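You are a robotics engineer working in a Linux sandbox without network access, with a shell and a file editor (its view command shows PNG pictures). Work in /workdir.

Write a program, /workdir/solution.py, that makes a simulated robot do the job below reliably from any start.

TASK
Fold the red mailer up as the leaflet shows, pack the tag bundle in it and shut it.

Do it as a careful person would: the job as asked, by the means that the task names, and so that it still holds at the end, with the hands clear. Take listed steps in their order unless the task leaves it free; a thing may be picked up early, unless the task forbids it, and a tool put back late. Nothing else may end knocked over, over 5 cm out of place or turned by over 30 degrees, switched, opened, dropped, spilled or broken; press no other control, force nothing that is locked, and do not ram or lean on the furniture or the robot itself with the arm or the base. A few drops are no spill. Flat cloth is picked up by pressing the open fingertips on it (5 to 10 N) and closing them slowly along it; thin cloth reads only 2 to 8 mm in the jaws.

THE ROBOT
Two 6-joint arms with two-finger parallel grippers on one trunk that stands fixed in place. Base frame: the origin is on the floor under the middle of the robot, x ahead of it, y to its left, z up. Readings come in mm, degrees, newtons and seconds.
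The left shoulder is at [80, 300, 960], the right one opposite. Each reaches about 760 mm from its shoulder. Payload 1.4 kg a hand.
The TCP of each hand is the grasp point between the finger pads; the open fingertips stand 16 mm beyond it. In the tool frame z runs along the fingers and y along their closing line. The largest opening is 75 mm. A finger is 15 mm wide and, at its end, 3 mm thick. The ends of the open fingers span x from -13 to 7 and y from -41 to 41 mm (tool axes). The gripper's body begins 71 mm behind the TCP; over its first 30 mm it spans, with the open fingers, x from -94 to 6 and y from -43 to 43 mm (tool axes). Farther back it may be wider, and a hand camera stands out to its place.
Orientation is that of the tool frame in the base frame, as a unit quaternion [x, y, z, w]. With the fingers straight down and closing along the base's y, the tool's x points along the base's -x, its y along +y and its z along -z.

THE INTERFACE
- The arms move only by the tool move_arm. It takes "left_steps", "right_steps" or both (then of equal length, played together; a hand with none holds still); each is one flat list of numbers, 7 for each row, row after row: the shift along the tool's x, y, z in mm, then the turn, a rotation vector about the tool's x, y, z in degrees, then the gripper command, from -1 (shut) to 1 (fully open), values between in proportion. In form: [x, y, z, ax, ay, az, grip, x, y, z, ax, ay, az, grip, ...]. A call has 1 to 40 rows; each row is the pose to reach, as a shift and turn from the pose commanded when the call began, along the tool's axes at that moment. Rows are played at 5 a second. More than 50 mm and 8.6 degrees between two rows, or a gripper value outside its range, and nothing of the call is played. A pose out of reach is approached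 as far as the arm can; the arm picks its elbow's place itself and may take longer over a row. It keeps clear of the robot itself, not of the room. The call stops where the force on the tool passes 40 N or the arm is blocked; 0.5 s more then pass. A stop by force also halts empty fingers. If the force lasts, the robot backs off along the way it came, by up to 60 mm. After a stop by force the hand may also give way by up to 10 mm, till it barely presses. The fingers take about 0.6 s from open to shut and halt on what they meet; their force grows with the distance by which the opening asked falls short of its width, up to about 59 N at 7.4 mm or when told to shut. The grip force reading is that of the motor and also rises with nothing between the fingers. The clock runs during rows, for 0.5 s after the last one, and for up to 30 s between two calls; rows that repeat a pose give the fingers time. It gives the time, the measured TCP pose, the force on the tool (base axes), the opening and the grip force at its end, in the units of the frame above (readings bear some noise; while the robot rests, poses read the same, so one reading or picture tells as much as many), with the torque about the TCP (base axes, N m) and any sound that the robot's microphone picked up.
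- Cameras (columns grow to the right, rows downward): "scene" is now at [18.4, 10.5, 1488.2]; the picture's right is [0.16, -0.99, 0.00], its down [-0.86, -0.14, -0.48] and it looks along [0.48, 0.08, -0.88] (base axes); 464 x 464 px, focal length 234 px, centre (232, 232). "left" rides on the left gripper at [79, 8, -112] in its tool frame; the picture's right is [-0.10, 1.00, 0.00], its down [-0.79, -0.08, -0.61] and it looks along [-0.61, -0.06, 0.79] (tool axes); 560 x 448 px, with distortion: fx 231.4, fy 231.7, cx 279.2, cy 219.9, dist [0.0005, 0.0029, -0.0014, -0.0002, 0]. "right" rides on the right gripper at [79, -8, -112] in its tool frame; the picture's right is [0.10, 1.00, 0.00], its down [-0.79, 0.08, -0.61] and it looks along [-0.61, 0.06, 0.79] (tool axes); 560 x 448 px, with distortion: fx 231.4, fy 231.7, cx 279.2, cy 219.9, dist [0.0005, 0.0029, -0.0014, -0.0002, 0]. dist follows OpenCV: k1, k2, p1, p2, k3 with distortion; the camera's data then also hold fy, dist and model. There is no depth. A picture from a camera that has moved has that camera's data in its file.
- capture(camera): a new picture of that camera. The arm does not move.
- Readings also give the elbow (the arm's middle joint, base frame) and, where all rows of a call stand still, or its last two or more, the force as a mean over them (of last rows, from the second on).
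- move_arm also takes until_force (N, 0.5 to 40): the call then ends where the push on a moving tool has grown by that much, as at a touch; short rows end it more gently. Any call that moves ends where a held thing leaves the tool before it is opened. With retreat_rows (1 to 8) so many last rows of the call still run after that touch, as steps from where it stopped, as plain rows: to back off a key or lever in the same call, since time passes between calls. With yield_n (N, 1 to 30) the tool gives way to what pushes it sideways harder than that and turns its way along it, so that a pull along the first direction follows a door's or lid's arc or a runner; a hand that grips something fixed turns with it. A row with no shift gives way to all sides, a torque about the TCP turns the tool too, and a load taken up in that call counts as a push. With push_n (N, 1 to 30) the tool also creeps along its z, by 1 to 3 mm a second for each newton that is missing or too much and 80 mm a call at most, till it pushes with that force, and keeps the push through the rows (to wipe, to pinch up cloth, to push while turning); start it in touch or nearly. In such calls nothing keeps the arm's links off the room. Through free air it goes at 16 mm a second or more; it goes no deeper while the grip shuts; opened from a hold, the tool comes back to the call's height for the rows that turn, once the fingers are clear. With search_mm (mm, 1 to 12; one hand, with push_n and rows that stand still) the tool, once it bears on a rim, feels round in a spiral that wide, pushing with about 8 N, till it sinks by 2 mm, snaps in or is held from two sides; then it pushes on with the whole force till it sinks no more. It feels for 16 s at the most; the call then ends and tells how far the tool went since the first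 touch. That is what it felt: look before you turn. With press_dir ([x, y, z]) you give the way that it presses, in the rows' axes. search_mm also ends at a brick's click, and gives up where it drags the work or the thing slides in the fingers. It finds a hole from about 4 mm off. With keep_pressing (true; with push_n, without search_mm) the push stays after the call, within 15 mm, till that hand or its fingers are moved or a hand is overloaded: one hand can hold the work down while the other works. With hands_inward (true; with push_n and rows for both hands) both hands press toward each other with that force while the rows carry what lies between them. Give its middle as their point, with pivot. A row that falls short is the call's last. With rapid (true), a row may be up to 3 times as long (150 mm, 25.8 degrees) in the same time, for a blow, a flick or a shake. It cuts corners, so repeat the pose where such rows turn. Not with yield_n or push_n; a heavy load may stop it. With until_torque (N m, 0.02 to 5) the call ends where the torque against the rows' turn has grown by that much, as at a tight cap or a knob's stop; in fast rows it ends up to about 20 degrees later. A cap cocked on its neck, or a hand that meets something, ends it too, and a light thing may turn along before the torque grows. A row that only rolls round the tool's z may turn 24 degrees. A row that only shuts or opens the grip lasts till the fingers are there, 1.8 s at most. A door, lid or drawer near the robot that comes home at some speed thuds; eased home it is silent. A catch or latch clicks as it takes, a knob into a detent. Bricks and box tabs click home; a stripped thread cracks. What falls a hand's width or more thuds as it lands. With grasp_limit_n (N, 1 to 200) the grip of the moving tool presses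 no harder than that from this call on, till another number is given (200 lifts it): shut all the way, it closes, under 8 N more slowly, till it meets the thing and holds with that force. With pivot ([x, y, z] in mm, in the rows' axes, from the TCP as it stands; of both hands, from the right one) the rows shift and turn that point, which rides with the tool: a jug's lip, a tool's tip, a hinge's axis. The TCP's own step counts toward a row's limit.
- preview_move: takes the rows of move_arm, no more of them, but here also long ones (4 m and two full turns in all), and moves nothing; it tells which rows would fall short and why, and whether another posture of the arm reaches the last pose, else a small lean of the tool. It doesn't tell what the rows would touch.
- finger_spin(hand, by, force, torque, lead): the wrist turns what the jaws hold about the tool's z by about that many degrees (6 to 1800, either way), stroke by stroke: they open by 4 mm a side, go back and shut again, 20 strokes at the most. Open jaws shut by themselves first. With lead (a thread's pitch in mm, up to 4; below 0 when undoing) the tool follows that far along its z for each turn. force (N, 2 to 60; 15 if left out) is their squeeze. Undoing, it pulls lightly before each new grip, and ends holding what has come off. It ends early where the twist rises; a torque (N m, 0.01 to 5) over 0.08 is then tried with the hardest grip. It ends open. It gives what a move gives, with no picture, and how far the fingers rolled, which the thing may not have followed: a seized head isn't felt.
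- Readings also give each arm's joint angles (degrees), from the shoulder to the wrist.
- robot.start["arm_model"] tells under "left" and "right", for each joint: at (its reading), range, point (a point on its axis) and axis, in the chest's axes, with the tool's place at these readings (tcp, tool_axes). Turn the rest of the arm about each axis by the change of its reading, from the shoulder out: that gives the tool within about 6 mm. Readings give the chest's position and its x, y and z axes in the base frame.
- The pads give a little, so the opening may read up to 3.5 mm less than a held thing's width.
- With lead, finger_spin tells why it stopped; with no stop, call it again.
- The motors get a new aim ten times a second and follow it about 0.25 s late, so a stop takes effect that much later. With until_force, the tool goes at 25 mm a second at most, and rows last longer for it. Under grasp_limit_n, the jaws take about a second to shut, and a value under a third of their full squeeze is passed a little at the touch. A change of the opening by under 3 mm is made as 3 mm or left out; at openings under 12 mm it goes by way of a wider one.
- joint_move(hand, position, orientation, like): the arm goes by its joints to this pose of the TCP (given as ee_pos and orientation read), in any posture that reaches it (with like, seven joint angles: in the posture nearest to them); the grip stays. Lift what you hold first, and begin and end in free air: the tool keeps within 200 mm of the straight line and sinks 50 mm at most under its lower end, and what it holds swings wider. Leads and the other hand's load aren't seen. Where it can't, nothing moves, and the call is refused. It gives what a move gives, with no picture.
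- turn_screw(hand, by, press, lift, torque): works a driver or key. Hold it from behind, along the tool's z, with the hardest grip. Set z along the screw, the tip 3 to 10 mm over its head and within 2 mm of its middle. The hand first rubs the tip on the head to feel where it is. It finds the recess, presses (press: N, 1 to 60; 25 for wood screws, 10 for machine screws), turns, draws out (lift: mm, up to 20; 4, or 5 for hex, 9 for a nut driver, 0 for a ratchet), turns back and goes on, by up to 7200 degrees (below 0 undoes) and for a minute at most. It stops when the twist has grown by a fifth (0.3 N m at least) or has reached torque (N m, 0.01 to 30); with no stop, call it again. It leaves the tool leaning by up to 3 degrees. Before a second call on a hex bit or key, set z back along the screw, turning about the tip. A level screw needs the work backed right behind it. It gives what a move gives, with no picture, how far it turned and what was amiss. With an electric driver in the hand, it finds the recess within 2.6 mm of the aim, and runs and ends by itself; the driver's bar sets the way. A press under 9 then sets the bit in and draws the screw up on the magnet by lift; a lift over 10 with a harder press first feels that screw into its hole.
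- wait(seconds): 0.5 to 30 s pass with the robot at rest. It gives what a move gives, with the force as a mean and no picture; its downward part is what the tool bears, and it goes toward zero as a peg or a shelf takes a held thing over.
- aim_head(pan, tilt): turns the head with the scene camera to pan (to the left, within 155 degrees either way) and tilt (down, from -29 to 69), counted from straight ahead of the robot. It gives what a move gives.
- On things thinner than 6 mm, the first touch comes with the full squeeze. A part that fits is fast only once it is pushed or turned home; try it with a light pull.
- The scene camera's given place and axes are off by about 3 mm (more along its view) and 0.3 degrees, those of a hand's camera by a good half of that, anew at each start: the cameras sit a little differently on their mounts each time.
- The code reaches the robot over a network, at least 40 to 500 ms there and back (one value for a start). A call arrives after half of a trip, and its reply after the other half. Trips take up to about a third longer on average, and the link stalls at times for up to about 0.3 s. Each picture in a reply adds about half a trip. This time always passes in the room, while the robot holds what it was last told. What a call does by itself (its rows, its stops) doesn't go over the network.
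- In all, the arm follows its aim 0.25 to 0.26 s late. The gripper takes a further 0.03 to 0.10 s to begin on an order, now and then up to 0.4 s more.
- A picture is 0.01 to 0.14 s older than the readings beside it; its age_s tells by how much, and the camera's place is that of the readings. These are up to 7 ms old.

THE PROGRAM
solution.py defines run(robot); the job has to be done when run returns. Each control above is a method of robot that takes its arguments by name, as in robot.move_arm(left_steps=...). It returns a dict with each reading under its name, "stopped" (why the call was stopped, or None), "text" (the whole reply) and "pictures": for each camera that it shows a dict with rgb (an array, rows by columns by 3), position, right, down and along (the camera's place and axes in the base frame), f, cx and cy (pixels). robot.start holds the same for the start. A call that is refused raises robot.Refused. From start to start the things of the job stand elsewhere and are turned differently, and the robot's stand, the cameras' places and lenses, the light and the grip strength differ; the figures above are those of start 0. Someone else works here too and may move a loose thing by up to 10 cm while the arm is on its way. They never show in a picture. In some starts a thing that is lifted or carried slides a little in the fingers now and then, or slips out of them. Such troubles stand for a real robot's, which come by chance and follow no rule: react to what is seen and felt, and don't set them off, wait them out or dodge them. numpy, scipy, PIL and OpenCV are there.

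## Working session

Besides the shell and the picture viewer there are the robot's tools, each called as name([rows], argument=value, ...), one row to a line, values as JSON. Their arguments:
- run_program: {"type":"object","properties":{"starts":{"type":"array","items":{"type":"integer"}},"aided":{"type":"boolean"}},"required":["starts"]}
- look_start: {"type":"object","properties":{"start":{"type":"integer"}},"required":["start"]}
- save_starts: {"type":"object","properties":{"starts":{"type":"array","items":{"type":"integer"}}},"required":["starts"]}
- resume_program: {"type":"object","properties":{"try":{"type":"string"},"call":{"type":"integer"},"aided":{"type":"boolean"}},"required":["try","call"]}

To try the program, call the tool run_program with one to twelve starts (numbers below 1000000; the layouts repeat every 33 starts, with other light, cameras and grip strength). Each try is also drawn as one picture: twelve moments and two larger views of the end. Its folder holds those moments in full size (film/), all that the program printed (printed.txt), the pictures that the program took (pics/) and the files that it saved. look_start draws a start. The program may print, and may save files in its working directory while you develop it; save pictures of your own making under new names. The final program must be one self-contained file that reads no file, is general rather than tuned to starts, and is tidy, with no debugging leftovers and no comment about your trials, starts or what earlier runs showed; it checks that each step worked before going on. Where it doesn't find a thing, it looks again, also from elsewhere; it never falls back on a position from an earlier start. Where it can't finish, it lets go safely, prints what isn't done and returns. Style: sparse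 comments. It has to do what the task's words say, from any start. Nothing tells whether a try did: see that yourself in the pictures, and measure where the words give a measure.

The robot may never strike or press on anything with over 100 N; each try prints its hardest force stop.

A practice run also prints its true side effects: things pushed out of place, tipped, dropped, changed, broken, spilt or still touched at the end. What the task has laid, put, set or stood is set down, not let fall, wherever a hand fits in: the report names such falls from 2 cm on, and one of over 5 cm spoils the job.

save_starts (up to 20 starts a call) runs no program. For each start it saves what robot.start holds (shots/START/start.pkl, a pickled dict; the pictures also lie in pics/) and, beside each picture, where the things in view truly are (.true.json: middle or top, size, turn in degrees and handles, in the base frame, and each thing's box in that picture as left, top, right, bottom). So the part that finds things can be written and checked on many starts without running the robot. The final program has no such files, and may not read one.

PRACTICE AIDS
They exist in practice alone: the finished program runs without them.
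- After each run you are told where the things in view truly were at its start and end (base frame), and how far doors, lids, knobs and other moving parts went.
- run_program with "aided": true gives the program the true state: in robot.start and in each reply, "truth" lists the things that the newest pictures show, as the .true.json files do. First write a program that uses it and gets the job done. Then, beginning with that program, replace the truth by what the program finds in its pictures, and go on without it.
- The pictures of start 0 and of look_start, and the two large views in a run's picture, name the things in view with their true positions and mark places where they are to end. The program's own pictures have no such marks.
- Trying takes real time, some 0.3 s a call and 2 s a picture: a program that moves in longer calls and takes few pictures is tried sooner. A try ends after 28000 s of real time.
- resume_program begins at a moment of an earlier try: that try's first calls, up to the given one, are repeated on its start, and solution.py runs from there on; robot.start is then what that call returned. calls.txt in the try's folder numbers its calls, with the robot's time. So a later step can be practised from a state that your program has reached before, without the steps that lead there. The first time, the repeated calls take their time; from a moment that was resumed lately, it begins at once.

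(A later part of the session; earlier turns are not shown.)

```bash
cd /workdir; sed -n 278,322p dev/k_job.py; cat dev/m_run.py; cat dev/dbg.py; cat dev/x1.py; cat mk.sh
```

```text
        """Takes the box, which the left hand holds, to where the hands have room."""
        self.go('left', *[grip(Mailer(place)) for place in way_to(self.box.place, self.bench_place)], speed=80)
        self.box = self.box.at_place(self.bench_place)

    def centre_box(self):
        """Brings the box back to its place if it has got away from it."""
        miss = self.box.place - self.bench_place
        if np.abs(miss[:2]).max() < 25 and abs(wrap(miss[2])) < 10:
            return

        def room(grip):
            return self.room('left', [grip(self.box)], card=card_points(self.box, only=['lid', 'tuck', ('wing', -1)]))
        grip = partial(wall_grip, angle=self.box.angles['front'])
        if self.box.angles['outer', -1] > 80:
            grip = choose((partial(side_grip, tilt=tilt) for tilt in (25, 35, 45, 15)), room, least=-np.inf)
            if room(grip) < 0:
                return
        wide = grip(self.box, width=26)
        self.travel('left', wide.shifted(-60 * wide.R[:, 2]))
        self.confirm()
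        self.go('left', wide, *[grip(self.box)] * 3, speed=60, grasp_limit_n=30)
        self.drag_to_bench(grip)
        self.go('left', *[grip(self.box, width=26)] * 3)
        self.release('left')
        self.see(place=(12, 12, 10))

    # ------------------------------------------------------------ ears

    def ear_push(self, s, wall, angle, share=1.0, tilt=38):
        box, name, t = self.box, (wall + ' ear', s), 1 if wall == 'back' else -1
        bent = box.but({name: angle, wall: np.interp(angle, (0, 110, 160), (box.angles[wall], 58, 45))})
        p, turn = bent.at(s * (EAR + 29), t * (WALL + 15), -4, name), np.interp(angle, (0, 90, 160), (-10, 0, 35))
        p += bent.way(0, t, 0, wall) * max(TABLE + 9 - p[2], 0) / sin(bent.angles[wall])
        tilt = np.interp(angle, (10, 50), (tilt, 38))
        R = facing(WORKER[s], p, box.way(-s * cos(turn) * sin(tilt), t * sin(turn) * sin(38), -cos(tilt)), box.way(-s, 0))
        return Aim(p, R, SHUT, share * moment('ear', angle) / 29 * bent.way(0, 0, 1, name), vec(1, 0, 16))

    def ears(self, s):
        hand = WORKER[s]
        self.centre_box()
        self.hold(OTHER[hand], [self.ear_push(s, wall, a) for wall in WALLS for a in (-25, 60, 110, 160)], [self.box], [(-s * 10, 0), (-s * 25, 0)])
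        self.see()
        for wall in WALLS:
            things = self.bundle.points()
            pushes = (partial(self.ear_push, s, wall, tilt=tilt) for tilt in (38, 33, 29))


# ---------------------------------------------------------------- the job

class Job(Folder):
    def __init__(self, robot):
        super().__init__(robot)
        self.ready = self.packed = False

    def prepare(self):
        self.survey()
        self.calibrate(3)
        self.clear_bundle()
        self.bring_blank()
        self.calibrate(5)
        self.clear_bundle()
        self.ready = True

    def pack(self):
        self.centre_box()
        for _ in range(4):
            self.find_bundle()
            inside, beside = (Bundle((*self.box.at(u, v)[:2], self.box.place[2])) for u, v in ((0, 2), (172, -15)))
            if self.carry_bundle(inside):
                break
            if self.bundle.gap(beside.origin[None]) < -20 and abs(sin(self.bundle.place[2] - beside.place[2])) < 0.2:
                raise Trouble("the right arm doesn't reach into the box")
            if not self.carry_bundle(beside):
                self.drag_bundle(beside.origin)
            self.park()
        self.park()
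        self.see()
        u, v, _ = self.box.local(self.find_bundle().origin)
        self.packed = abs(u) < 13 and abs(v) < 18

    def settled(self, name):
        return name not in self.loose and self.box.angles[name] > 75

    def steps(self):
        """Each step's name and action, what the creases may look like after it, and whether it is done."""
        def folded(*names, least=62):
            return lambda: all(self.box.angles[name] > least for name in names)
        yield 'finding the things', self.prepare, [], lambda: self.ready
        yield 'back wall', self.back_wall, [{'back': a, 'lid': b} for a, b in ((70, -10), (25, 25), (0, 0))], folded('back', least=55)
        yield 'front wall', self.front_wall, [{'front': a} for a in (72, 35, 0)], folded('front', least=55)
        for s in (-1, 1):
            ears = [(wall + ' ear', s) for wall in WALLS]
            yield f'{WORKER[s]} ears', partial(self.ears, s), [dict(zip(ears, x)) for x in ((88, 88), (88, 0), (0, 0))], folded(*ears)
        for s in (1, -1):
            outcomes = [side_angles(s, *x) for x in ((90, 90, 90), (45, 50, 50), (0, 17, 3))]
            yield f'{WORKER[s]} side wall', partial(self.side, s), outcomes, partial(self.settled, ('inner', s))
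        yield 'packing the tag bundle', self.pack, [], lambda: self.packed
        for s in (1, -1):
            yield f'{WORKER[s]} wing', partial(self.wing, s), [{('wing', s): a} for a in (62, 0)], partial(self.settled, ('wing', s))
        yield 'shutting the lid', self.lid, [{'lid': a, 'tuck': b} for a, b in ((91, 88), (50, 55), (-8, 50))], partial(self.settled, 'lid')

    def attempt(self, action, outcomes, done):
        for _ in range(4):
            try:
                action()
                if outcomes and 'tuck' not in self.loose:
                    self.see()
            except Trouble as trouble:
                print('Trouble:', trouble)
                self.troubled()  #D
                self.free_hands()
                with suppress(Trouble):
                    if outcomes:
                        self.see({}, *outcomes)
            if done():
                return True
        return False

    def work(self):
        steps = list(self.steps())
        for k, (name, *step) in enumerate(steps):
            if self.skipped(k, name): continue  #D
            if not self.attempt(*step):
                return print('Not done:', ', '.join(name for name, *_ in steps[k:]))
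        print('The mailer is packed and shut.')


def run(robot):
    job = Job(robot)
    try:
        job.work()
    except Exception as error:
        job.free_hands()
        print('Not finished:', repr(error))

import builtins, pickle, time, traceback, base64
np.set_printoptions(precision=1, suppress=True, linewidth=200)
_out = open('out.txt', 'w')
def print(*a):
    builtins.print(*a, file=_out, flush=True)
TN = {'front wall':'front','back wall':'back','lid':'lid','tuck flap':'tuck'}
for _s,_n in ((-1,'left'),(1,'right')):
    for _a,_b in (('outer wall','outer'),('wall top','top'),('inner wall','inner'),('front ear','front ear'),('back ear','back ear'),('lid wing','wing')): TN[f'{_n} {_a}']=(_b,_s)
PIV={'front':(0,-46),'back':(0,46),'lid':(0,93.1),'tuck':(0,182.7)}
for _s in(-1,1): PIV.update({('outer',_s):(_s*80.8,0),('top',_s):(_s*127.8,0),('inner',_s):(_s*132.55,0),('front ear',_s):(_s*78.4,-70),('back ear',_s):(_s*78.4,70),('wing',_s):(_s*72.4,137.1)})
def short(n): return n if isinstance(n,str) else 'LR'[n[1]>0]+''.join(w[0] for w in n[0].split())
def fmt(ang,only=None): return ' '.join(f'{short(k)}={ang[k]:.0f}' for k in CREASES if k in ang and abs(ang[k])>0.9 and (only is None or k in only))
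class Spy:
    def __init__(self, robot):
        self.robot=robot; self.start=robot.start; self.Refused=robot.Refused; self.n=0; self.ang={}; self.m=None; self.t=0; self.bundle=None; self.tilt=0; self.z=741; self.seen={}; self.piv={}; self.place=None; self.shots=0
        self.note(robot.start)
    def note(self,r):
        self.t=r.get('time',self.t); tr=r.get('truth') or []; self.truth=tr
        for t in tr:
            nm=t['name'].replace('red mailer ','')
            if nm in TN: self.seen[TN[nm]]=t['now']; self.piv[TN[nm]]=t['pivot']
            if nm=='tag bundle': self.bundle=t
            if t['name']=='red mailer': self.place=np.array([*t['centre'][:2],t['yaw']]); self.tilt=t['tilt']; self.z=t['centre'][2]
        for t in tr:
            for sd,nm in ((-1,'left'),(1,'right')):
                if t['name']==f'red mailer {nm} inner wall' and ('top',sd) not in self.seen and abs(self.seen.get(('outer',sd),self.ang.get(('outer',sd),0)))<5:
                    self.seen['top',sd]=float(np.degrees(np.arcsin(np.clip((t['centre'][2]-741)/27.5,-1,1)))-t['now']*0.83)
        self.ang.update(self.seen); self.m=None
    def true(self,base=None):
        if self.place is None and not self.piv: return None
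        ang={**(base.angles if base else self.ang),**self.seen}; x0=self.place if self.place is not None else base.place; w=1 if self.place is not None else 0.01
        def f(x):
            m=Mailer(x,ang); return np.concatenate([w*(x-x0)]+[(m.at(*PIV[k],0.8,on=k)-p)[:2] for k,p in self.piv.items() if PANELS[k][0]=='bottom' or PANELS[k][0] in self.piv])
        return Mailer(least_squares(f,x0,loss='soft_l1').x,ang)
    def __getattr__(self,name):
        def call(**kw):
            r=getattr(self.robot,name)(**kw); self.n+=1
            if name!='capture': self.seen={}; self.piv={}; self.place=None
            if name=='capture': self.note(r); self.last=r['pictures'][kw['camera']]
            else: self.t=r.get('time',self.t)
            extra=[l for l in r['text'].split('\n') if not l.startswith(('left_','right_','time','chest','head','left joints','right joints','taken','every row','stops so far'))]
            if extra and name!='capture': print('   !',self.n,extra)
            if name=='capture' and 'heard' in r['text']: print('   ! capture',self.n,[l for l in extra if 'heard' in l]); self.M.heard+=r['text']
            return r
        return call
def show(M,h,tag='',tip=None):
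    arm=M.arms[h]; m=M.box; a=arm.actual(arm.aim.tip if tip is None else tip)
    print(f"{M.robot.n} {tag} {h[0]} at{m.local(a.p)} err{(a.p-arm.aim.p)@m.R} push{arm.pushing(a.tip)@m.R} F{-arm.force@m.R} w{arm.width}")
def packv(v):
    return dict(jpg=cv2.imencode('.png',v.rgb.astype(np.uint8))[1],hidden=np.packbits(v.hidden),position=v.position,axes=v.axes,focal=v.focal,centre=v.centre,dist=v.dist,camera=v.camera,mount=v.mount)
def dplace(a,b): d=a-b; d[2]=wrap(d[2]); return d
USE_TRUTH=False; PEEK=True; SAVE=True; STOP=99; ONCE=False
class Dev(Job):
    first=0; step=0; offset=np.zeros(3)
    def who(self): return next(f.name for f in traceback.extract_stack()[::-1] if f.name not in('who','saw','see','confirm','peek','bundled','troubled'))
    def saw(self,views,guesses,doubt,fit):
        S=self.robot; t=S.true(fit.mailer); t=self.t=t and t.at_place(t.place+self.offset); m=fit.mailer
        if SAVE: pickle.dump(dict(views=[packv(v) for v in views],place=self.box.place,angles=self.box.angles,guesses=guesses,doubt=doubt,loose=set(self.loose),true=t and t.place,seen=dict(S.seen),fit=(m.place,m.angles),who=self.who(),step=self.step),open(f'see{S.n:03d}.pk','wb'))
        ang=' '.join(f"{short(k)}={m.angles[k]:.0f}"+(f"/{S.seen[k]:.0f}" if k in S.seen and abs(S.seen[k]-m.angles[k])>4 else '' if k in S.seen else '?') for k in CREASES if k in self.loose or (k in S.seen and abs(S.seen[k]-m.angles[k])>6))
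        print(f" {S.n} {self.who()} {''.join(v.camera[0] for v in views)} {m.place.round()} e{dplace(m.place,t.place) if t else ''} {fit.share:.2f}/{fit.matched} {ang}"+(f' tilt{S.tilt}' if S.tilt>1 else ''))
    def override(self):
        if USE_TRUTH and self.t and self.ready:
            if apart(self.t,self.box)>6: self.box=self.box.at_place(self.t.place); print('   PLACE FIXED')
            fix={k:a for k,a in self.robot.seen.items() if k in self.loose and abs(a-self.box.angles[k])>8}
            if fix: self.box=self.box.but(fix); print('   FIXED',fmt(fix))
    def peek(self,*a):
        if not PEEK: return
        S=self.robot; S.capture(camera='scene')
        for h in HANDS:
            if not self.parked(h) and np.linalg.norm(self.arms[h].aim.push)<15: S.capture(camera=h); show(self,h,'   '+self.who())
        print('       ',S.place,fmt(S.seen,self.loose))
    def stocked(self,view):
        S=self.robot; T=self.table; t=S.true(self.box)
        print(f' {S.n} stock',self.box.place,t and dplace(self.box.place,t.place),'table',T.front,T.right,T.left,T.leaflet)
        if t: self.offset=dplace(self.box.place,t.place)
        self.bundled()
    def bundled(self):
        b,t=self.bundle,self.robot.bundle
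        print(f'   {self.robot.n} bundle',b and b.place,b and round(b.match,2),t and b and dplace(b.place,np.array([*t['centre'][:2],t['yaw']])+self.offset),t and (t['centre'],t['tilt']))
    def find_bundle(self):
        b=super().find_bundle(); self.bundled(); return b
    def sighted(self,view,fit):
        self.marks=getattr(self,'marks','')+f' {view.camera[0]}{fit.share:.2f}/{fit.matched}/{np.linalg.norm(fit.views[0].position-view.position):.0f}'
    def adjusted(self,solved):
        print('   sights',self.marks,'cost',round(solved.cost,1),'n',len(solved.fun),'shift',solved.x[40:]); self.marks=''
    def troubled(self):
        print('   ',self.robot.n,' < '.join(f'{f.name}:{f.lineno}' for f in traceback.extract_tb(__import__('sys').exc_info()[2])[::-1]),getattr(self,'gaps',''))
        if ONCE: raise RuntimeError('stop')
    def skipped(self,k,name):
        if k<self.first or k>STOP: return True
        self.step=k; print(f'== {k} {name} call {self.robot.n} t={self.robot.t:.0f} cpu={time.process_time():.0f}'); self.keep(k)
    def keep(self,k):
        T=self.table
        pickle.dump(dict(arms={h:(a.cal,a.sent,vars(a.aim)) for h,a in self.arms.items()},box=self.box and (self.box.place,self.box.angles),bundle=self.bundle and self.bundle.place,table=T and (T.front,T.right,T.left,T.leaflet),
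            more=dict(first=k,offset=self.offset,loose=self.loose,scene_error=self.scene_error,ready=self.ready,packed=self.packed),n=self.robot.n),open(f'state{k}.pk','wb'))
    def restore(self):
        st=pickle.loads(base64.b64decode(STATE))
        for h,(cal,sent,aim) in st['arms'].items():
            a=self.arms[h]; a.cal=cal; a.sent=sent; a.aim=Aim(**aim)
        self.box=Mailer(*st['box']); self.bundle=None if st['bundle'] is None else Bundle(st['bundle']); self.table=Table(*st['table']); vars(self).update(st['more']); self.robot.n=st['n']
def main(M,S): M.work()
def run(robot):
    S=Spy(robot); M=S.M=Dev(S)
    try:
        if 'STATE' in globals(): M.restore()
        main(M,S)
    except Exception:
        print('' if ONCE and 'RuntimeError: stop' in traceback.format_exc() else traceback.format_exc()[-900:])
    print(f'== end call {S.n} t={S.t:.0f} cpu={time.process_time():.0f}')
USE_TRUTH=False; ONCE=False; PEEK=False
#!/bin/bash
# mk.sh X.py [state.pk]
cd /workdir; cat dev/[a-m]_*.py > lib.py; cat lib.py dev/dbg.py > solution.py
if [ -n "$2" ]; then echo "STATE='$(base64 -w0 $2)'" >> solution.py; fi
cat "$1" >> solution.py; python3 -m py_compile solution.py
```

```bash
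cd /workdir; cat dev/d_arm.py dev/f_hands.py
```

```text
# ---------------------------------------------------------------- moving

POINT = vec(0, 0, 16)  # the ends of the shut fingers, in the tool frame
SHUT, OPEN = 0.0, 75.0


class Trouble(Exception):
    pass


class Aim:
    """A wanted place p of a point of the tool, with its orientation, opening and the force it is to push with."""

    def __init__(self, p, R, width=SHUT, push=(0, 0, 0), tip=POINT):
        self.p, self.R, self.width = np.array(p, float), R, width
        self.push, self.tip = np.array(push, float), np.array(tip, float)

    def but(self, **changes):
        return Aim(**{**vars(self), **changes})

    def shifted(self, by, **changes):
        return self.but(p=self.p + by, **changes)

    def about(self, tip):
        return self.but(p=self.p + self.R @ (tip - self.tip), tip=tip)

    def tcp(self):
        return self.p - self.R @ self.tip

    def toward(self, b, t):
        def mix(x, y):
            return x + (y - x) * t
        return Aim(mix(self.p, b.p), self.R @ spin(rotvec(self.R.T @ b.R) * t), mix(self.width, b.width),
                   mix(self.push, b.push), mix(self.tip, b.tip))


class Arm:
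    def __init__(self, hand, reading):
        self.hand, self.cal, self.astray = hand, CAL_MEAN.copy(), False
        self.read(reading)
        self.sent = self.q.copy()
        self.aim = self.actual()

    def read(self, reading):
        R = Rotation.from_quat(reading[self.hand + '_orientation']).as_matrix()
        self.q = ik(self.hand, np.array(reading[self.hand + '_ee_pos'], float), R)[0]
        self.width = reading[self.hand + '_gripper_width']
        self.force = np.array(reading[self.hand + '_contact_force'], float)

    def bent(self):
        return self.q + sag(self.hand, self.q) + FLEX * (self.q - self.sent)

    def actual(self, tip=POINT):
        return Aim(*true_pose(self.hand, self.cal, self.bent()), self.width, tip=0 * UP).about(tip)

    def joints(self, aim):
        """The angles to command for an aim, and their margin."""
        B, base = spin([self.cal[9], self.cal[10], 0]), shoulder(self.hand)
        q, slack = ik(self.hand, base + B.T @ (aim.tcp() - base - self.cal[6:9]), B.T @ aim.R)
        p, R, axes, points = fk(self.hand, q)
        give = (1 + FLEX) * np.degrees(levers(axes, points, p + R @ aim.tip) @ aim.push / STIFF)
        q = q - self.cal[:6] - sag(self.hand, q) + give
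        return q, min(slack / 2, (q - LIMITS[:, 0]).min(), (LIMITS[:, 1] - q).min())

    def aim_at(self, q, width):
        return Aim(*true_pose(self.hand, self.cal, q + sag(self.hand, q)), width, tip=0 * UP).about(POINT)

    def pushing(self, tip=POINT):
        """The force that the tool pushes with, told from the joints' give."""
        p, R, axes, points = fk(self.hand, self.q)
        weight = 1 / vec(1.3, 1.5, 1.5, 0.1, 0.1, 0.1)
        A = levers(axes, points, p + R @ tip) * weight[:, None]
        return np.linalg.lstsq(A, np.radians(self.sent - self.q) * STIFF * weight, rcond=None)[0]


class Motion:
    def __init__(self, robot):
        self.robot = robot
        self.arms = {h: Arm(h, robot.start) for h in HANDS}
        self.heard = ''

    def row_count(self, hand, a, b, speed):
        (p0, R0), (p1, R1) = (fk(hand, self.arms[hand].joints(x)[0])[:2] for x in (a, b))
        far = max(np.linalg.norm(p1 - p0), np.linalg.norm(b.p - a.p))
        return int(max(far / (speed / 5), np.linalg.norm(rotvec(R0.T @ R1)) / min(7, speed / 10), abs(b.width - a.width) / 25) + 0.99) or 1

    def swing(self, hand, aim, start=None, pace=1.0):
        """Rows on which the joints turn evenly."""
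        arm = self.arms[hand]
        start = start or arm.aim
        q0, q1 = arm.joints(start)[0], arm.joints(aim)[0]
        poses = [fk(hand, q0 + (q1 - q0) * t)[:2] for t in np.linspace(0, 1, 9)]
        steps = [max(np.linalg.norm(b[0] - a[0]) / 42, np.linalg.norm(rotvec(a[1].T @ b[1])) / 7.5)
                 for a, b in zip(poses, poses[1:])]
        n = int(max(8 * max(steps) / pace, abs(aim.width - start.width) / 25)) + 1
        return [arm.aim_at(q0 + (q1 - q0) * t, start.width + (aim.width - start.width) * t)
                for t in np.arange(1, n) / n] + [aim]

    def play(self, rows, **options):
        """Plays the rows of one hand or both."""
        for hand, aims in rows.items():
            if min(self.arms[hand].joints(aim)[1] for aim in aims) < 0:
                raise Trouble(f"the {hand} arm doesn't reach")
        count = max(map(len, rows.values()))
        for first in range(0, count, 40):
            steps, ends = {}, {}
            for hand, aims in rows.items():
                arm = self.arms[hand]
                p0, R0 = fk(hand, arm.sent)[:2]
                steps[hand + '_steps'] = numbers = []
                for i in range(first, min(first + 40, count)):
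                    aim = aims[min(i, len(aims) - 1)]
                    q = arm.joints(aim)[0]
                    p, R = fk(hand, q)[:2]
                    numbers += map(float, [*(R0.T @ (p - p0)), *rotvec(R0.T @ R), np.clip(aim.width / 37.5 - 1, -1, 1)])
                    ends[hand] = q, aim
            try:
                self.take(self.robot.move_arm(**steps, **options), ends)
            except self.robot.Refused as refusal:
                raise Trouble(str(refusal))

    def take(self, reply, ends):
        self.heard += reply['text']
        short = reply['stopped'] or ('out of reach' in reply['text'] and 'out of reach')
        for hand, arm in self.arms.items():
            arm.read(reply)
            if hand in ends:
                arm.sent, arm.aim = ends[hand]
            if short:
                arm.sent, arm.astray = arm.q.copy(), True
                arm.aim = arm.actual()
        if short:
            raise Trouble(f'the arm stopped: {short}')

    def settle(self, hand):
        """Makes the command agree with the arm again after a move that fell short."""
        arm = self.arms[hand]
        p, R = fk(hand, arm.q)[:2]
        with suppress(self.robot.Refused):
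            self.take(self.robot.joint_move(hand=hand, position=p.tolist(), orientation=Rotation.from_matrix(R).as_quat().tolist()),
                      {hand: (arm.q.copy(), arm.actual())})
        arm.astray = False

    def go(self, hand, *aims, speed=120, **options):
        self.together({hand: aims}, speed, **options)

    def together(self, ways, speed, **options):
        """Moves the hands, in step, along straight lines through their aims."""
        rows = {hand: [self.arms[hand].aim] for hand in ways}
        for goals in zip(*ways.values()):
            legs = [(hand, rows[hand][-1].about(b.tip), b) for hand, b in zip(ways, goals)]
            count = max(self.row_count(*leg, speed) for leg in legs)
            for hand, a, b in legs:
                rows[hand] += [a.toward(b, (i + 1) / count) for i in range(count)]
        self.play({hand: aims[1:] for hand, aims in rows.items()}, **options)

    def pause(self, seconds):
        self.take(self.robot.wait(seconds=seconds), {})


# ---------------------------------------------------------------- hands at the table

PARK = vec(-45, 0, 100, 70, 90, 0)


def pointing(azimuth, tilt):
    return vec(cos(azimuth) * sin(tilt), sin(azimuth) * sin(tilt), -cos(tilt))


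def lowest_tip(R):
    """The point of the shut fingers that meets the table first."""
    return vec(1 - np.clip(30 * R[2, 0], -6, 6), -np.clip(15 * R[2, 1], -2.7, 2.7), 16)


def facing(hand, p, z, x, most=106):
    """An orientation with z as given and x as near to the wanted way as the wrist can roll."""
    R = frame(z, x)
    for _ in range(4):
        roll = ik(hand, p - R @ POINT, R)[0][5]
        R = R @ spin([0, 0, SIGN[hand] * (roll - np.clip(roll, -most, most))])
    return R


class Hands(Motion):
    def __init__(self, robot):
        super().__init__(robot)
        self.box = self.bundle = self.table = None

    def shape(self, hand, aim):
        q, margin = self.arms[hand].joints(aim)
        return aim, hand_points(aim), arm_balls(hand, q), (q, margin)

    def room(self, hand, aims, other=None, card=None, floor=None, alone=True):
        """The least room, in mm, that a hand has at these aims; a joint's margin counts 1 mm a degree."""
        beside, its_points, its_balls, _ = self.shape(OTHER[hand], other or self.arms[OTHER[hand]].aim)
        gaps = []
        for aim, points, balls, (q, margin) in (self.shape(hand, aim) for aim in aims):
            commanded = hand_points(Aim(*fk(hand, q)[:2], aim.width, tip=0 * UP))
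            gaps.append([margin, arms_gap(balls, its_balls), hand_gap(aim, its_points).min(), hand_gap(beside, points).min(),
                         min(body_gap(points), body_gap(commanded)) + 6, body_gap(balls[:6], BALLS[:6, 4]),
                         points[-len(PALM_SKIN):, 2].min() - TABLE if floor is None else points[:, 2].min() - TABLE - floor,
                         99 if card is None else min(hand_gap(aim, card).min(), (cdist(card, balls[:6]) - BALLS[:6, 4]).min()),
                         self.table.leaflet_gap(points)])
        self.gaps = np.min(gaps, axis=0)
        return self.gaps.min() if alone else self.gaps[1:4].min()

    def things(self):
        points = card_points(self.box)
        return points if self.bundle is None else np.vstack([points, self.bundle.points()])

    def travel(self, hand, goal):
        """Takes a free hand to a goal on a way that keeps clear of everything."""
        arm, things = self.arms[hand], self.things()
        start = arm.aim.but(push=0 * UP)
        middle = (arm.joints(start)[0] + arm.joints(goal)[0]) / 2
        park = arm.aim_at(PARK, goal.width)
        ways = [[]] + [[arm.aim_at(middle - (0, up, 0, 0, 0, 0), goal.width)] for up in (8, 16, 26)]
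        for up in (50, 110):
            a, b = start.shifted(UP * up), goal.shifted(UP * up)
            ways += [[a], [b], [a, b]]
        a, b = (x.shifted(-50 * x.R[:, 2] + 20 * UP) for x in (start, goal))
        ways += [[a], [b], [a, b], [park], [a, park, b]]
        for x, y, z in ((0, 70, 30), (0, 140, 50), (-50, 100, 40), (60, 100, 40)):
            a, b = (end.shifted(vec(x, y * SIGN[hand], z)) for end in (start, goal))
            ways += [[a], [b], [a, b]]
        ways += [[arm.aim_at(middle + x, goal.width)] for x in np.random.default_rng(0).normal(0, 22, (40, 6))]
        needed = min(self.room(hand, [start, goal], card=things, floor=0) - 3, 15)
        best = -np.inf, None
        for way in ways:
            stops = [start] + way + [goal]
            rows = sum((self.swing(hand, b, a) for a, b in zip(stops, stops[1:])), [])
            best = max(best, (self.room(hand, rows, card=things, floor=0), rows), key=lambda x: x[0])
            if best[0] >= needed:
                break
        if best[0] < min(needed, 2):
            raise Trouble(f'no free way for the {hand} hand')
        self.play({hand: best[1]})

    def parked(self, hand):
        return np.abs(self.arms[hand].sent - PARK).max() < 10

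    def park(self, *hands):
        for hand in hands or HANDS:
            if not self.parked(hand):
                self.travel(hand, self.arms[hand].aim_at(PARK, SHUT))

    def let_go(self, hand, back=60):
        aim = self.arms[hand].aim.but(push=0 * UP)
        self.go(hand, aim, aim.shifted(UP * 4), aim.shifted(-aim.R[:, 2] * back), speed=90)

    def free_hands(self):
        """Lets go of whatever the hands hold or press on, and takes them out of the way."""
        order = sorted(HANDS, key=lambda hand: np.linalg.norm(self.arms[hand].aim.push))
        for hand in order:
            arm = self.arms[hand]
            with suppress(Trouble):
                if arm.astray:
                    self.settle(hand)
                if not self.parked(hand):
                    loose = arm.actual().but(width=min(arm.width + 16, OPEN))
                    ways = [loose.shifted(way * far) for far in (70, 40) for way in (-loose.R[:, 2], UP, unit(UP - loose.R[:, 2]))]
                    self.go(hand, loose, loose, choose(ways, lambda aim: self.room(hand, [aim]), 5, -np.inf), speed=60, grasp_limit_n=200)
        for hand in order * 2:
            with suppress(Trouble):
                self.park(hand)


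def choose(options, room, enough=10, least=0):
    """The first option with enough room, else the one with the most."""
    best = -np.inf, None
    for option in options:
        best = max(best, (room(option), option), key=lambda x: x[0])
        if best[0] >= enough:
            break
    if best[0] < least:
        raise Trouble('no room for the hands')
    return best[1]
```

```bash
cd /workdir; cat dev/b_model.py dev/g_eyes.py
```

```text
# ---------------------------------------------------------------- the mailer
# Its frame: origin on the table under the middle of the bottom, u along the box, v toward the lid, z up.

CARD = 1.6
SIDE, TOP, INNER, END = 80.8, 127.8, 132.55, 178.0
WALL, RIM, LID, TUCK, TIP = 46.0, 92.7, 93.1, 182.7, 223.9
EAR, WING = 78.4, 72.4


def both_sides(half):
    return half + [(-u, v) for u, v in half[::-1] if u]


def build_panels():
    """name: (parent, point on the crease, its direction, outline when flat)."""
    notch = [(0, -82), (5.5, -83.4), (9.3, -87), (10.8, -RIM)]
    ear = [(EAR, 47.8), (116, 47.8), (120.1, 52), (120.1, 75.3), (95.2, 90.2), (EAR, 91.2)]
    wing = [(WING, 95), (81.4, 96.7), (92.4, 104.8), (102.8, 118.1), (111.2, 132.9), (111.2, 164.2), (WING, 177.8)]
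    tuck = [(68.3, TUCK), (68.3, 203.4), (66, 213), (57.6, 221.2), (48.5, TIP)]
    panels = {
        'bottom': (None, None, None, both_sides([(SIDE, -WALL), (SIDE, WALL)])),
        'front': ('bottom', (0, -WALL), (-1, 0), both_sides(notch + [(EAR, -RIM), (EAR, -WALL)])),
        'back': ('bottom', (0, WALL), (1, 0), both_sides([(EAR, WALL), (EAR, LID)])),
        'lid': ('back', (0, LID), (1, 0), both_sides([(WING, LID), (WING, TUCK)])),
        'tuck': ('lid', (0, TUCK), (1, 0), both_sides(tuck)),
    }
    for s in (-1, 1):
        for name, parent, u, outline in (
                ('outer', 'bottom', SIDE, [(SIDE, -46.4), (TOP, -46.4), (TOP, 46.4), (SIDE, 46.4)]),
                ('top', ('outer', s), TOP, [(TOP, -43.8), (INNER, -43.5), (INNER, 43.5), (TOP, 43.8)]),
                ('inner', ('top', s), INNER, [(INNER, -43.5), (END, -40.7), (END, 40.7), (INNER, 43.5)]),
                ('front ear', 'front', EAR, [(u, -v) for u, v in ear[::-1]]),
                ('back ear', 'back', EAR, ear),
                ('wing', 'lid', WING, wing)):
            panels[name, s] = (parent, (s * u, 0), (0, -s), [(s * u, v) for u, v in outline[::s]])
    return panels


PANELS = build_panels()
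CREASES = [name for name in PANELS if name != 'bottom']


class Mailer:
    """Where the mailer stands and how far each crease is folded."""

    def __init__(self, place, angles=None):
        self.place = np.array(place, float)  # x, y, turn of u
        self.angles = {**dict.fromkeys(CREASES, 0.0), **(angles or {})}
        self.R = spin([0, 0, self.place[2]])
        self.origin = vec(self.place[0], self.place[1], TABLE)
        self.poses = {'bottom': (self.R, self.origin)}

    def but(self, angles):
        return Mailer(self.place, {**self.angles, **angles})

    def at_place(self, place):
        return Mailer(place, self.angles)

    def pose(self, name):
        if name not in self.poses:
            parent, at, axis, _ = PANELS[name]
            R, t = self.pose(parent)
            Q, at = spin(vec(*axis, 0) * self.angles[name]), vec(*at, CARD / 2)
            self.poses[name] = R @ Q, t + R @ (at - Q @ at)
        return self.poses[name]

    def at(self, u, v, z=0.0, on='bottom'):
        R, t = self.pose(on)
        return t + R @ vec(u, v, z)

    def way(self, u, v, z=0.0, on='bottom'):
        return self.pose(on)[0] @ vec(u, v, z)

    def local(self, p, on='bottom'):
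        R, t = self.pose(on)
        return (p - t) @ R

    def corners(self, name):
        R, t = self.pose(name)
        return OUTLINES[name] @ R.T + t


OUTLINES = {name: np.array([(u, v, CARD / 2) for u, v in panel[3]]) for name, panel in PANELS.items()}


def panel_grid(outline, step=11):
    low, high = outline.min(0), outline.max(0)
    inner = [(u, v, CARD / 2) for u in np.arange(low[0] + 2, high[0], step) for v in np.arange(low[1] + 2, high[1], step)
             if cv2.pointPolygonTest(outline[:, :2].astype(np.float32), (u, v), False) > 0]
    rim = [a + (b - a) * t for a, b in zip(outline, np.roll(outline, -1, axis=0))
           for t in np.linspace(0, 1, int(np.linalg.norm(b - a) / step) + 1, endpoint=False)]
    return np.array(inner + rim)


GRIDS = {name: panel_grid(outline) for name, outline in OUTLINES.items()}


def card_points(box, skip=(), only=PANELS):
    return np.vstack([GRIDS[name] @ box.pose(name)[0].T + box.pose(name)[1] for name in only if name not in skip])


class Bundle:
    SIZE = vec(105, 55, 22)

    def __init__(self, place, match=1.0):
        self.place, self.match = np.array(place, float), match  # x, y, turn of its long side
        self.R, self.origin = spin([0, 0, self.place[2]]), vec(*self.place[:2], TABLE)

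    def like(self, other):
        """The same, with its turn counted so that it is nearest to another's."""
        return Bundle((*self.place[:2], other.place[2] + (self.place[2] - other.place[2] + 90) % 180 - 90))

    def points(self):
        grid = np.mgrid[-0.5:0.5:9j, -0.5:0.5:5j, 0:1:3j].reshape(3, -1).T
        return grid * self.SIZE @ self.R.T + self.origin

    def gap(self, points):
        """How far the nearest of some points is from it, seen from above."""
        beyond = np.abs((points - self.origin) @ self.R)[:, :2] - self.SIZE[:2] / 2
        return (np.linalg.norm(np.maximum(beyond, 0), axis=1) + np.minimum(beyond.max(1), 0)).min()


class Table:
    def __init__(self, front, right, left, leaflet):
        self.front, self.right, self.left, self.leaflet = front, right, left, leaflet

    def margin(self, p):
        return min(p[0] - self.front, p[1] - self.right, self.left - p[1])

    def leaflet_gap(self, points):
        height = points[:, 2] - TABLE
        return np.max([self.leaflet[0] + 0.35 * height - points[:, 0], self.leaflet[1] - points[:, 1], height - 320], axis=0).min()


# ---------------------------------------------------------------- looking

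HEAD_AIMS = (10, 60), (-15, 55), (30, 50)
FLAT = doubts()


def camera_pose(hand, cal, mount):
    q, offset, axes = mount
    p, R = true_pose(hand, cal, q)
    return p + R @ (offset + cal[11:14]), R @ spin(cal[14:17]) @ axes


def apart(a, b):
    """How far a thing has moved between two places, its turn counted too."""
    return np.linalg.norm(a.place[:2] - b.place[:2]) + 1.5 * abs(wrap(a.place[2] - b.place[2]))


class Eyes(Hands):
    def __init__(self, robot):
        super().__init__(robot)
        self.scene_error = np.zeros(6)
        self.loose = set()  # the creases that may have moved
        self.sights = []  # for each place of the flat blank: that place and the cameras' poses as it showed them

    def look(self, camera):
        reply = self.robot.capture(camera=camera)
        self.heard += reply['text']
        view = View(reply['pictures'][camera])
        view.camera = camera
        if camera in HANDS:
            arm = self.arms[camera]
            p, R = fk(camera, arm.q)[:2]
            view.mount = arm.bent(), R.T @ (view.position - p), R.T @ view.axes
            view.position, view.axes = camera_pose(camera, arm.cal, view.mount)
            view.doubt = np.multiply(view.doubt, 1 + np.linalg.norm(arm.aim.push) / 3)
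        else:
            view.mount = view.position, view.axes
            view = view.nudged(self.scene_error)
        for hand, arm in self.arms.items():
            links, own = arm_pieces(hand, arm.q, arm.actual())
            view.hidden |= cv2.dilate(view.paint(own if hand == camera else links + own), np.ones((5, 5), np.uint8))
        return view

    def see(self, *guesses, place=(8, 8, 5)):
        """Looks where the mailer stands and how it is folded, starting from each guess at its creases."""
        views = [self.look(camera) for camera in ('scene', *HANDS) if camera == 'scene' or not self.parked(camera)]
        doubt = doubts(place, self.loose)
        fit = max((Fit(views, self.box.but(guess), doubt) for guess in guesses or [{}]), key=Fit.merit)
        if fit.share < 0.55:
            found = search_mailer(views[0], fit.mailer)
            fit = max([fit] + [Fit(views, self.box.but(guess).at_place(found.place), doubt) for guess in guesses or [{}]], key=Fit.merit)
        self.saw(views, guesses, doubt, fit)  #D
        if fit.share < 0.3 or fit.matched < 25:
            raise Trouble("the mailer doesn't show as expected")
        self.box = fit.guess.but({name: fit.mailer.angles[name] for name in self.loose}).at_place(fit.mailer.place)
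        self.override()  #D
        return self.box

    def confirm(self):
        planned = self.box
        if apart(self.see(), planned) > 14:
            raise Trouble('the mailer has been moved')

    def find_bundle(self):
        """Finds the bundle from the head, turning it and clearing the view where need be."""
        for attempt in range(3):
            bundle = search_bundle(self.look('scene'))
            if bundle is None and attempt:
                bundle = self.scan_for_bundle()
            if bundle is not None:
                self.bundle = bundle
                return bundle
            self.park('right', *['left'] * attempt)
        raise Trouble("the tag bundle doesn't show")

    def scan_for_bundle(self):
        for y in (-150, -50, -250):
            try:
                self.travel('right', Aim((380, y, TABLE + 200), frame(pointing(10, 25), (1, 0, 0)) @ spin([0, 0, 180]), OPEN))
            except Trouble:
                continue
            bundle = search_bundle(self.look('right'))
            if bundle is not None:
                return bundle

    def survey(self):
        """Finds the flat blank, the table and the bundle."""
        self.play({hand: self.swing(hand, arm.aim_at(PARK, SHUT)) for hand, arm in self.arms.items()})
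        for pan, tilt in HEAD_AIMS:
            self.take(self.robot.aim_head(pan=pan, tilt=tilt), {})
            view = self.look('scene')
            fit = Fit([view], search_mailer(view, Mailer((450, 100, 0))), FLAT)
            if fit.share > 0.6 and fit.matched > 100:
                return self.take_stock(view, fit.mailer)
        raise Trouble("the mailer doesn't show")

    def take_stock(self, view, blank):
        self.box, self.bundle = Mailer(blank.place), search_bundle(view)
        if self.bundle is not None:
            view.hidden |= cv2.dilate(view.paint([self.bundle.points()]), np.ones((5, 5), np.uint8))
        self.table = search_table(view, blank.at(0, 45))
        self.stocked(view)  #D

    def viewpoints(self, hand, count, seen):
        """Poses, as unlike each other as can be, from which a hand's camera has the blank in view."""
        arm, things, options = self.arms[hand], self.things(), []
        toward = unit((shoulder(hand) - self.box.origin) * (1, 1, 0))
        out = np.degrees(np.arctan2(-toward[1], -toward[0]))
        far = np.linalg.norm((shoulder(hand) - self.box.origin)[:2])
        target = self.box.at(0, 30) + toward * np.clip(far - 520, 0, 160)
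        for tilt, azimuth in [(5, 0)] + [(tilt, azimuth) for tilt in (25, 45) for azimuth in (0, -45, 45, -90, 90)]:
            for roll in range(-100, 101, 25):
                R = frame(pointing(out + azimuth, tilt), -pointing(out, 90)) @ spin([0, 0, roll])
                gaze = R @ unit((-0.4, 0, 0.9))
                aim = Aim(target + gaze * min(190 / gaze[2], -190) - R @ vec(79, 0, -128), R)
                aim = aim.shifted(UP * max(TABLE + 65 - aim.p[2], 0))
                q, margin = arm.joints(aim)
                if margin > 10 and gaze[2] < -0.6 and self.room(hand, [aim], card=things, floor=20) > 10 and self.gaps[4:].min() > 25:
                    options.append((q, aim))
        picked = []
        while len(picked) < min(count, len(options)):
            known = seen + [q for q, _ in picked] or [vec(0, 45, 100, 30, 90, 100)]
            picked.append(max(options, key=lambda o: min(np.linalg.norm((o[0] - q) * (2, 1, 1, 1, 1, 0.6)) for q in known)))
        return [aim for _, aim in sorted(picked, key=lambda o: o[0][5])]

    def sight(self, view):
        """The camera's pose as the flat blank shows it, with the weight of that, or None."""
        view.doubt = 25, 5
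        fit = Fit([view], self.box, FLAT / 1000, (40, 40, 30, 24, 16, 16, 10, 6, 4, 3, 2))
        self.sighted(view, fit)  #D
        if fit.share > 0.7 and fit.matched > 60:
            spread = fit.spread[-7:-1, -7:-1] + np.diag(np.repeat((0.4, 0.08), 3) ** 2)
            return view.camera, view.mount, fit.views[0].position, fit.views[0].axes, np.linalg.inv(np.linalg.cholesky(spread))

    def calibrate(self, count):
        """Learns the errors of both arms and all cameras from views of the flat blank."""
        for _ in range(3):
            self.park()
            blank = self.see()
            earlier, sights = copy.copy(self.sights), []
            self.sights.append((blank, sights))
            for hand in HANDS:
                seen = [s[1][0] for _, group in earlier for s in group if s[0] == hand]
                for aim in self.viewpoints(hand, count, seen):
                    self.travel(hand, aim)
                    sights += filter(None, [self.sight(self.look(hand))])
                self.park(hand)
            view = self.look('scene')
            if apart(Fit([view], blank, FLAT).mailer, blank) < 2.5:
                sights += filter(None, [self.sight(view)])
                return self.adjust()
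            self.sights = earlier
        raise Trouble("the mailer doesn't lie still")

    def adjust(self):
        size = len(CAL_MEAN)

        def parts(x):
            return dict(zip(HANDS, (x[:size], x[size:2 * size]))), x[2 * size:2 * size + 6], x[2 * size + 6:].reshape(-1, 3)

        def misfit(x):
            cal, scene, shifts = parts(x)
            rows = [(cal[hand] - CAL_MEAN) / CAL_SD for hand in HANDS] + [scene / np.repeat((3, 0.35), 3)]
            for (blank, sights), shift in zip(self.sights, shifts):
                turn = spin([0, 0, shift[2]])
                for camera, mount, position, axes, weight in sights:
                    p, R = camera_pose(camera, cal[camera], mount) if camera in HANDS else (mount[0] + scene[:3], spin(scene[3:]) @ mount[1])
                    p, R = blank.origin + turn.T @ (p - blank.origin - vec(*shift[:2], 0)), turn.T @ R
                    rows.append(weight @ np.r_[p - position, rotvec(R @ axes.T)])
            return np.concatenate(rows)
        first = np.r_[self.arms['left'].cal, self.arms['right'].cal, self.scene_error, np.zeros(3 * len(self.sights))]
        solved = least_squares(misfit, first, loss='soft_l1', f_scale=3, max_nfev=30)
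        self.adjusted(solved)  #D
        cal, self.scene_error, shifts = parts(solved.x)
        for hand, arm in self.arms.items():
            arm.cal = cal[hand]
            arm.aim = arm.aim_at(arm.sent, arm.aim.width)
        self.take_stock(self.look('scene'), Mailer(self.box.place + shifts[-1]))
```

```bash
cd /workdir; for s in 5 28 27 30 31 23 19 24 29 0 22 32; do echo "--- $s"; sed -n '/== 10/,$p' runs/106_start$s/out.txt | cut -c1-150 | head -8; done; cat dev/x3.py
```

```text
--- 5
== 10 shutting the lid call 369 t=674 cpu=29
 372 steady sr [430.  99. -88.] e[-0.8 -0.3 -0.1] 0.97/450 lid=-8 tuck=1
 375 steady sr [431.  99. -88.] e[ 0.1 -0.2  0.2] 0.98/423 lid=-9 tuck=3
 382 fold_tuck slr [431.  98. -88.] e[-0.2 -0.9 -0.3] 0.93/498 lid=-6 tuck=47
 394 inspect_lid sl [447.  99. -86.] e[ 0.5 -0.9  0.1] 0.92/448 lid=54 tuck=42
 398 inspect_lid sr [448. 100. -86.] e[ 0.7  0.1 -0.2] 0.90/501 lid=54 tuck=60/41
 411 inspect_lid sl [471.  99. -87.] e[ 0.4 -0.4 -0.1] 0.97/448 lid=54 tuck=42
 415 inspect_lid sr [471.  99. -88.] e[ 0.6 -0.4 -0.3] 0.92/509 lid=53 tuck=75/41
--- 28
== 10 shutting the lid call 360 t=700 cpu=27
 363 steady sr [413.  80. -88.] e[-0.8  0.4  0.2] 0.97/430 lid=-7 tuck=1
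 366 steady sr [413.  80. -88.] e[-0.  -0.4 -0.1] 0.98/400 lid=-8 tuck=2
 373 fold_tuck slr [413.  80. -88.] e[-0.3 -0.5 -0. ] 0.92/476 lid=-5 tuck=46
 385 inspect_lid sl [426.  79. -88.] e[-0.6 -0.5  0.1] 0.92/433 lid=54 tuck=46
 389 inspect_lid sr [427.  79. -88.] e[ 0.6 -0.3 -0.2] 0.88/459 lid=53 tuck=60/45
 402 inspect_lid sl [447.  75. -94.] e[-0.1 -0.3  0.2] 0.96/422 lid=54 tuck=46
 406 inspect_lid sr [448.  74. -94.] e[ 0.4 -1.5 -0. ] 0.91/523 lid=54 tuck=60/45
--- 27
== 10 shutting the lid call 355 t=746 cpu=26
 358 steady sr [411.  76. -91.] e[ 0.8 -0.9  0. ] 0.92/416 lid=-8 tuck=1
 361 steady sr [410.  77. -91.] e[ 0.3 -0.1  0.1] 0.93/391 lid=-9 tuck=1
 368 fold_tuck slr [410.  77. -91.] e[-0.1 -0.1 -0.1] 0.91/394 lid=-6 tuck=13/46
 375 fold_tuck slr [410.  77. -91.] e[ 0.2 -0.3 -0.1] 0.90/399 lid=-8 tuck=18/48
 382 fold_tuck slr [410.  77. -91.] e[-0.3 -0.2  0. ] 0.90/395 lid=-7 tuck=17/47
 394 inspect_lid sl [425.  75. -95.] e[0.7 0.1 0.4] 0.97/408 lid=54 tuck=44
 398 inspect_lid sr [426.  74. -96.] e[ 1.4 -0.5  0.2] 0.91/518 lid=54 tuck=59/43
--- 30
== 10 shutting the lid call 394 t=714 cpu=29
 397 steady sr [473.  82. -88.] e[-0.5  0.6 -0. ] 0.97/435 lid=-9 tuck=1
 400 steady sr [474.  82. -88.] e[0.9 0.1 0. ] 0.97/414 lid=-9 tuck=-0
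 407 fold_tuck slr [474.  81. -88.] e[ 1.  -0.5  0. ] 0.91/468 lid=-5 tuck=49
 419 inspect_lid sl [489.  79. -92.] e[1.  0.  0.1] 0.95/487 lid=53 tuck=45
 423 inspect_lid sr [489.  78. -92.] e[ 1.2 -0.8 -0.1] 0.90/522 lid=54 tuck=60/44
 436 inspect_lid sl [ 509.   72. -100.] e[1.6 0.3 0.2] 0.92/450 lid=53 tuck=45
 440 inspect_lid sr [ 509.   70. -100.] e[ 1.  -1.  -0.1] 0.88/489 lid=54 tuck=56/44
--- 31
== 10 shutting the lid call 364 t=748 cpu=27
 367 steady sr [412.  76. -89.] e[-0.7  0.1 -0.2] 0.98/446 lid=-8 tuck=2
 370 steady sr [412.  76. -89.] e[-0.1  0.5 -0.2] 0.99/431 lid=-9 tuck=2
 377 fold_tuck slr [412.  75. -89.] e[-0.8 -0.1 -0.2] 0.94/443 lid=-6 tuck=46
 389 inspect_lid sl [423.  74. -89.] e[-0.7  0.2 -0.1] 0.94/456 lid=54 tuck=46
 393 inspect_lid sr [424.  74. -89.] e[ 0.7 -0.3 -0.3] 0.93/516 lid=53 tuck=75/46
 406 inspect_lid sl [442.  70. -94.] e[-0.4  0.9 -0.1] 0.98/435 lid=53 tuck=46
 410 inspect_lid sr [443.  69. -94.] e[-0.2 -0.4 -0.2] 0.94/544 lid=53 tuck=60/46
--- 23
== 10 shutting the lid call 379 t=669 cpu=33
 382 steady sr [430.  77. -89.] e[ 0.1  0.1 -0.1] 0.98/435 lid=-8 tuck=2
 385 steady sr [430.  77. -89.] e[-0.1  0.4 -0.1] 0.98/378 lid=-7 tuck=1
 392 fold_tuck slr [431.  77. -89.] e[-0.2  0.3  0. ] 0.92/442 lid=-4 tuck=46
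 404 inspect_lid sl [425.  78. -88.] e[0.6 0.6 0.1] 0.95/486 lid=84/92 tuck=89
 408 inspect_lid sr [425.  77. -89.] e[ 0.2 -0.1 -0.2] 0.92/476 lid=90 tuck=88
 410 attempt s [423.  77. -89.] e[-13.7  -1.6  -9.3] 0.90/278 
The mailer is packed and shut.
--- 19
== 10 shutting the lid call 361 t=693 cpu=29
 364 steady sr [414.  98. -90.] e[ 0.4 -1.  -0.1] 0.97/443 lid=-8 tuck=1 Ri=90/83
 367 steady sr [413.  99. -90.] e[ 0.2 -0.5 -0.1] 0.97/418 lid=-8 tuck=1 Ri=90/83
 374 fold_tuck slr [414.  98. -90.] e[-0.2 -1.1 -0.2] 0.93/452 lid=-7 tuck=46 Ri=90/83
 386 inspect_lid sl [406.  97. -90.] e[ 0.8 -0.7  0. ] 0.95/507 lid=84/92 tuck=89 Ri=90/83
 390 inspect_lid sr [406.  97. -90.] e[ 1.  -1.2 -0.2] 0.93/569 lid=89 tuck=85 Ri=90/83
 392 attempt s [404.  97. -90.] e[ 0.2 -1.1  0.3] 0.92/307 
The mailer is packed and shut.
--- 24
== 10 shutting the lid call 436 t=730 cpu=31
 439 steady sr [412.  78. -88.] e[ 0.8  0.  -0. ] 0.96/367 lid=-7 tuck=1
 442 steady sr [412.  78. -88.] e[ 0.4  0.3 -0. ] 0.96/349 lid=-9 tuck=2
 449 fold_tuck slr [411.  77. -88.] e[ 0.1 -0.7 -0.1] 0.91/353 lid=-6 tuck=-2/46
 456 fold_tuck slr [411.  78. -88.] e[-0.3 -0.7 -0.2] 0.91/353 lid=-7 tuck=3/47
 463 fold_tuck slr [411.  77. -88.] e[ 0.2 -0.8 -0.1] 0.91/355 lid=-7 tuck=4/47
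 475 inspect_lid sl [409.  76. -88.] e[ 0.  -0.4  0. ] 0.96/444 lid=90 tuck=88
 479 inspect_lid sr [410.  75. -89.] e[ 1.3 -0.9 -0.3] 0.92/540 lid=89 tuck=84
--- 29
== 10 shutting the lid call 386 t=794 cpu=28
 389 steady sr [410.  75. -87.] e[ 0.4 -1.5 -0. ] 0.97/451 lid=-8 tuck=2
 392 steady sr [410.  77. -87.] e[ 0.3  0.3 -0.2] 0.97/376 lid=-10 tuck=3
 399 fold_tuck slr [410.  76. -87.] e[-0.3 -0.6 -0.1] 0.91/370 lid=-4 tuck=46
 411 inspect_lid sl [397.  76. -85.] e[ 0.1 -0.2  0.1] 0.97/531 lid=84/92 tuck=89
 415 inspect_lid sr [398.  75. -85.] e[ 1.1 -0.9 -0. ] 0.95/547 lid=89 tuck=85
 417 attempt s [397.  76. -85.] e[-10.1  -1.5  -7.2] 0.95/297 
The mailer is packed and shut.
--- 0
== 10 shutting the lid call 378 t=758 cpu=29
 381 steady sr [418.  73. -90.] e[ 0.8 -0.8  0.1] 0.92/405 lid=-8 tuck=1
 384 steady sr [417.  74. -90.] e[ 0.  -0.   0.2] 0.93/393 lid=-8 tuck=1
 391 fold_tuck slr [417.  74. -90.] e[ 0.1  0.1 -0.1] 0.93/451 lid=-6 tuck=18/46
 398 fold_tuck slr [417.  74. -90.] e[-0.1  0.2 -0.1] 0.94/448 lid=-9 tuck=26/48
 405 fold_tuck slr [417.  73. -90.] e[-0.4 -0.2 -0.1] 0.93/446 lid=-8 tuck=26/49
 417 inspect_lid sl [418.  73. -89.] e[-0.2  0.1  0.2] 0.98/493 lid=84/92 tuck=91
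 421 inspect_lid sr [419.  71. -90.] e[ 1.4 -1.8 -0.1] 0.95/556 lid=89 tuck=84
--- 22
== 10 shutting the lid call 431 t=756 cpu=36
 434 steady sr [419. 118. -89.] e[-0.7  0.9  0.3] 0.97/422 lid=-7 tuck=-0 Ri=90/83
 437 steady sr [419. 117. -89.] e[-0.4 -0.4  0.3] 0.97/405 lid=-8 tuck=-1 Ri=90/83
 444 fold_tuck slr [419. 117. -89.] e[ 0.6 -0.3 -0.1] 0.92/483 lid=-5 tuck=46 Ri=90/83
 456 inspect_lid sl [418. 118. -86.] e[ 0.7 -0.1  0.1] 0.95/467 lid=90 tuck=88 Ri=90/83
 460 inspect_lid sr [419. 117. -86.] e[ 1.1 -1.3  0.1] 0.90/491 lid=90 tuck=88 Ri=90/83
 462 attempt s [418. 117. -86.] e[ 4.8 -0.6  3.9] 0.89/298 
The mailer is packed and shut.
--- 32
== 10 shutting the lid call 327 t=636 cpu=24
 330 steady sr [410.  81. -88.] e[0.4 0.  0.2] 0.99/375 lid=-7 tuck=1
 333 steady sr [410.  81. -88.] e[ 0.4 -0.1  0.1] 0.98/347 lid=-7 tuck=1
 340 fold_tuck slr [410.  80. -89.] e[-0.1 -0.9 -0.1] 0.90/369 lid=-5 tuck=47
 352 inspect_lid sl [414.  81. -89.] e[0.3 0.4 0.1] 0.94/475 lid=84/92 tuck=92
 356 inspect_lid sr [415.  80. -89.] e[ 1.5 -0.8  0. ] 0.90/514 lid=89 tuck=84
 358 attempt s [414.  80. -88.] e[ 2.  -0.1  1.6] 0.88/274 
The mailer is packed and shut.
USE_TRUTH=False; ONCE=True; PEEK=True
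def main(M,S):
    hand='right'
    for roll,more,width,force,off in ((0,0,0,7,0),(0,0,0,14,0),(0,0,0,3,0),(0,-8,0,7,0),(90,0,0,7,0),(0,0,16,7,0),(0,10,0,7,0),(0,6,0,7,45),(0,0,0,7,0)):
        S.capture(camera='scene'); t=S.bundle; b=Bundle((*t['centre'][:2],t['yaw'])); 
        along = np.clip((shoulder(hand) - b.origin) @ b.R[:, 0] / 10, -25, 25) * b.R[:, 0]
        start=b.origin+along+UP*22; out,far=outward(hand,start); d=pointing(out,90)
        if off: start=start+d*off-UP*6; far+=off*0.5
        tilt=np.clip((far-430)/4+more,20,64)
        R = frame(pointing(out, tilt), -pointing(out, 90)) @ spin([0, 0, roll])
        tip=lowest_tip(R)
        rows=[Aim(start-d*x,R,width,tip=tip) for x in (0,6,12,18)]
        try:
            M.travel(hand,rows[0].shifted(UP*35)); M.drag({hand:rows},force)
        except Trouble as e: print(e)
        S.capture(camera='right'); print(roll,round(tilt),width,force,off,np.subtract(S.bundle['centre'],t['centre']),S.bundle['yaw']-t['yaw'])
        M.bundle=None
```

```bash
cd /workdir; ls runs/106_start5 | head -30; tail -40 runs/106_start5/printed.txt | cut -c1-250; ls runs/106_start5/pics | tail -40 | tr '\n' ' '
```

```text
calls.txt
film
film.png
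out.txt
pics
printed.txt
see004.pk
see028.pk
see034.pk
see040.pk
see045.pk
see050.pk
see056.pk
see062.pk
see065.pk
see092.pk
see096.pk
see107.pk
see114.pk
see118.pk
see124.pk
see130.pk
see133.pk
see137.pk
see144.pk
see147.pk
see151.pk
see158.pk
see166.pk
see169.pk
403_right.json 403_right.png 408_scene.json 408_scene.png 409_left.json 409_left.png 410_right.json 410_right.png 421_scene.json 421_scene.png 422_left.json 422_left.png 425_scene.json 425_scene.png 426_right.json 426_right.png 438_scene.json 438_scene.png 439_left.json 439_left.png 442_scene.json 442_scene.png 443_right.json 443_right.png 455_scene.json 455_scene.png 456_left.json 456_left.png 459_scene.json 459_scene.png 460_right.json 460_right.png 472_scene.json 472_scene.png 473_left.json 473_left.png 476_scene.json 476_scene.png 477_right.json 477_right.png 
```

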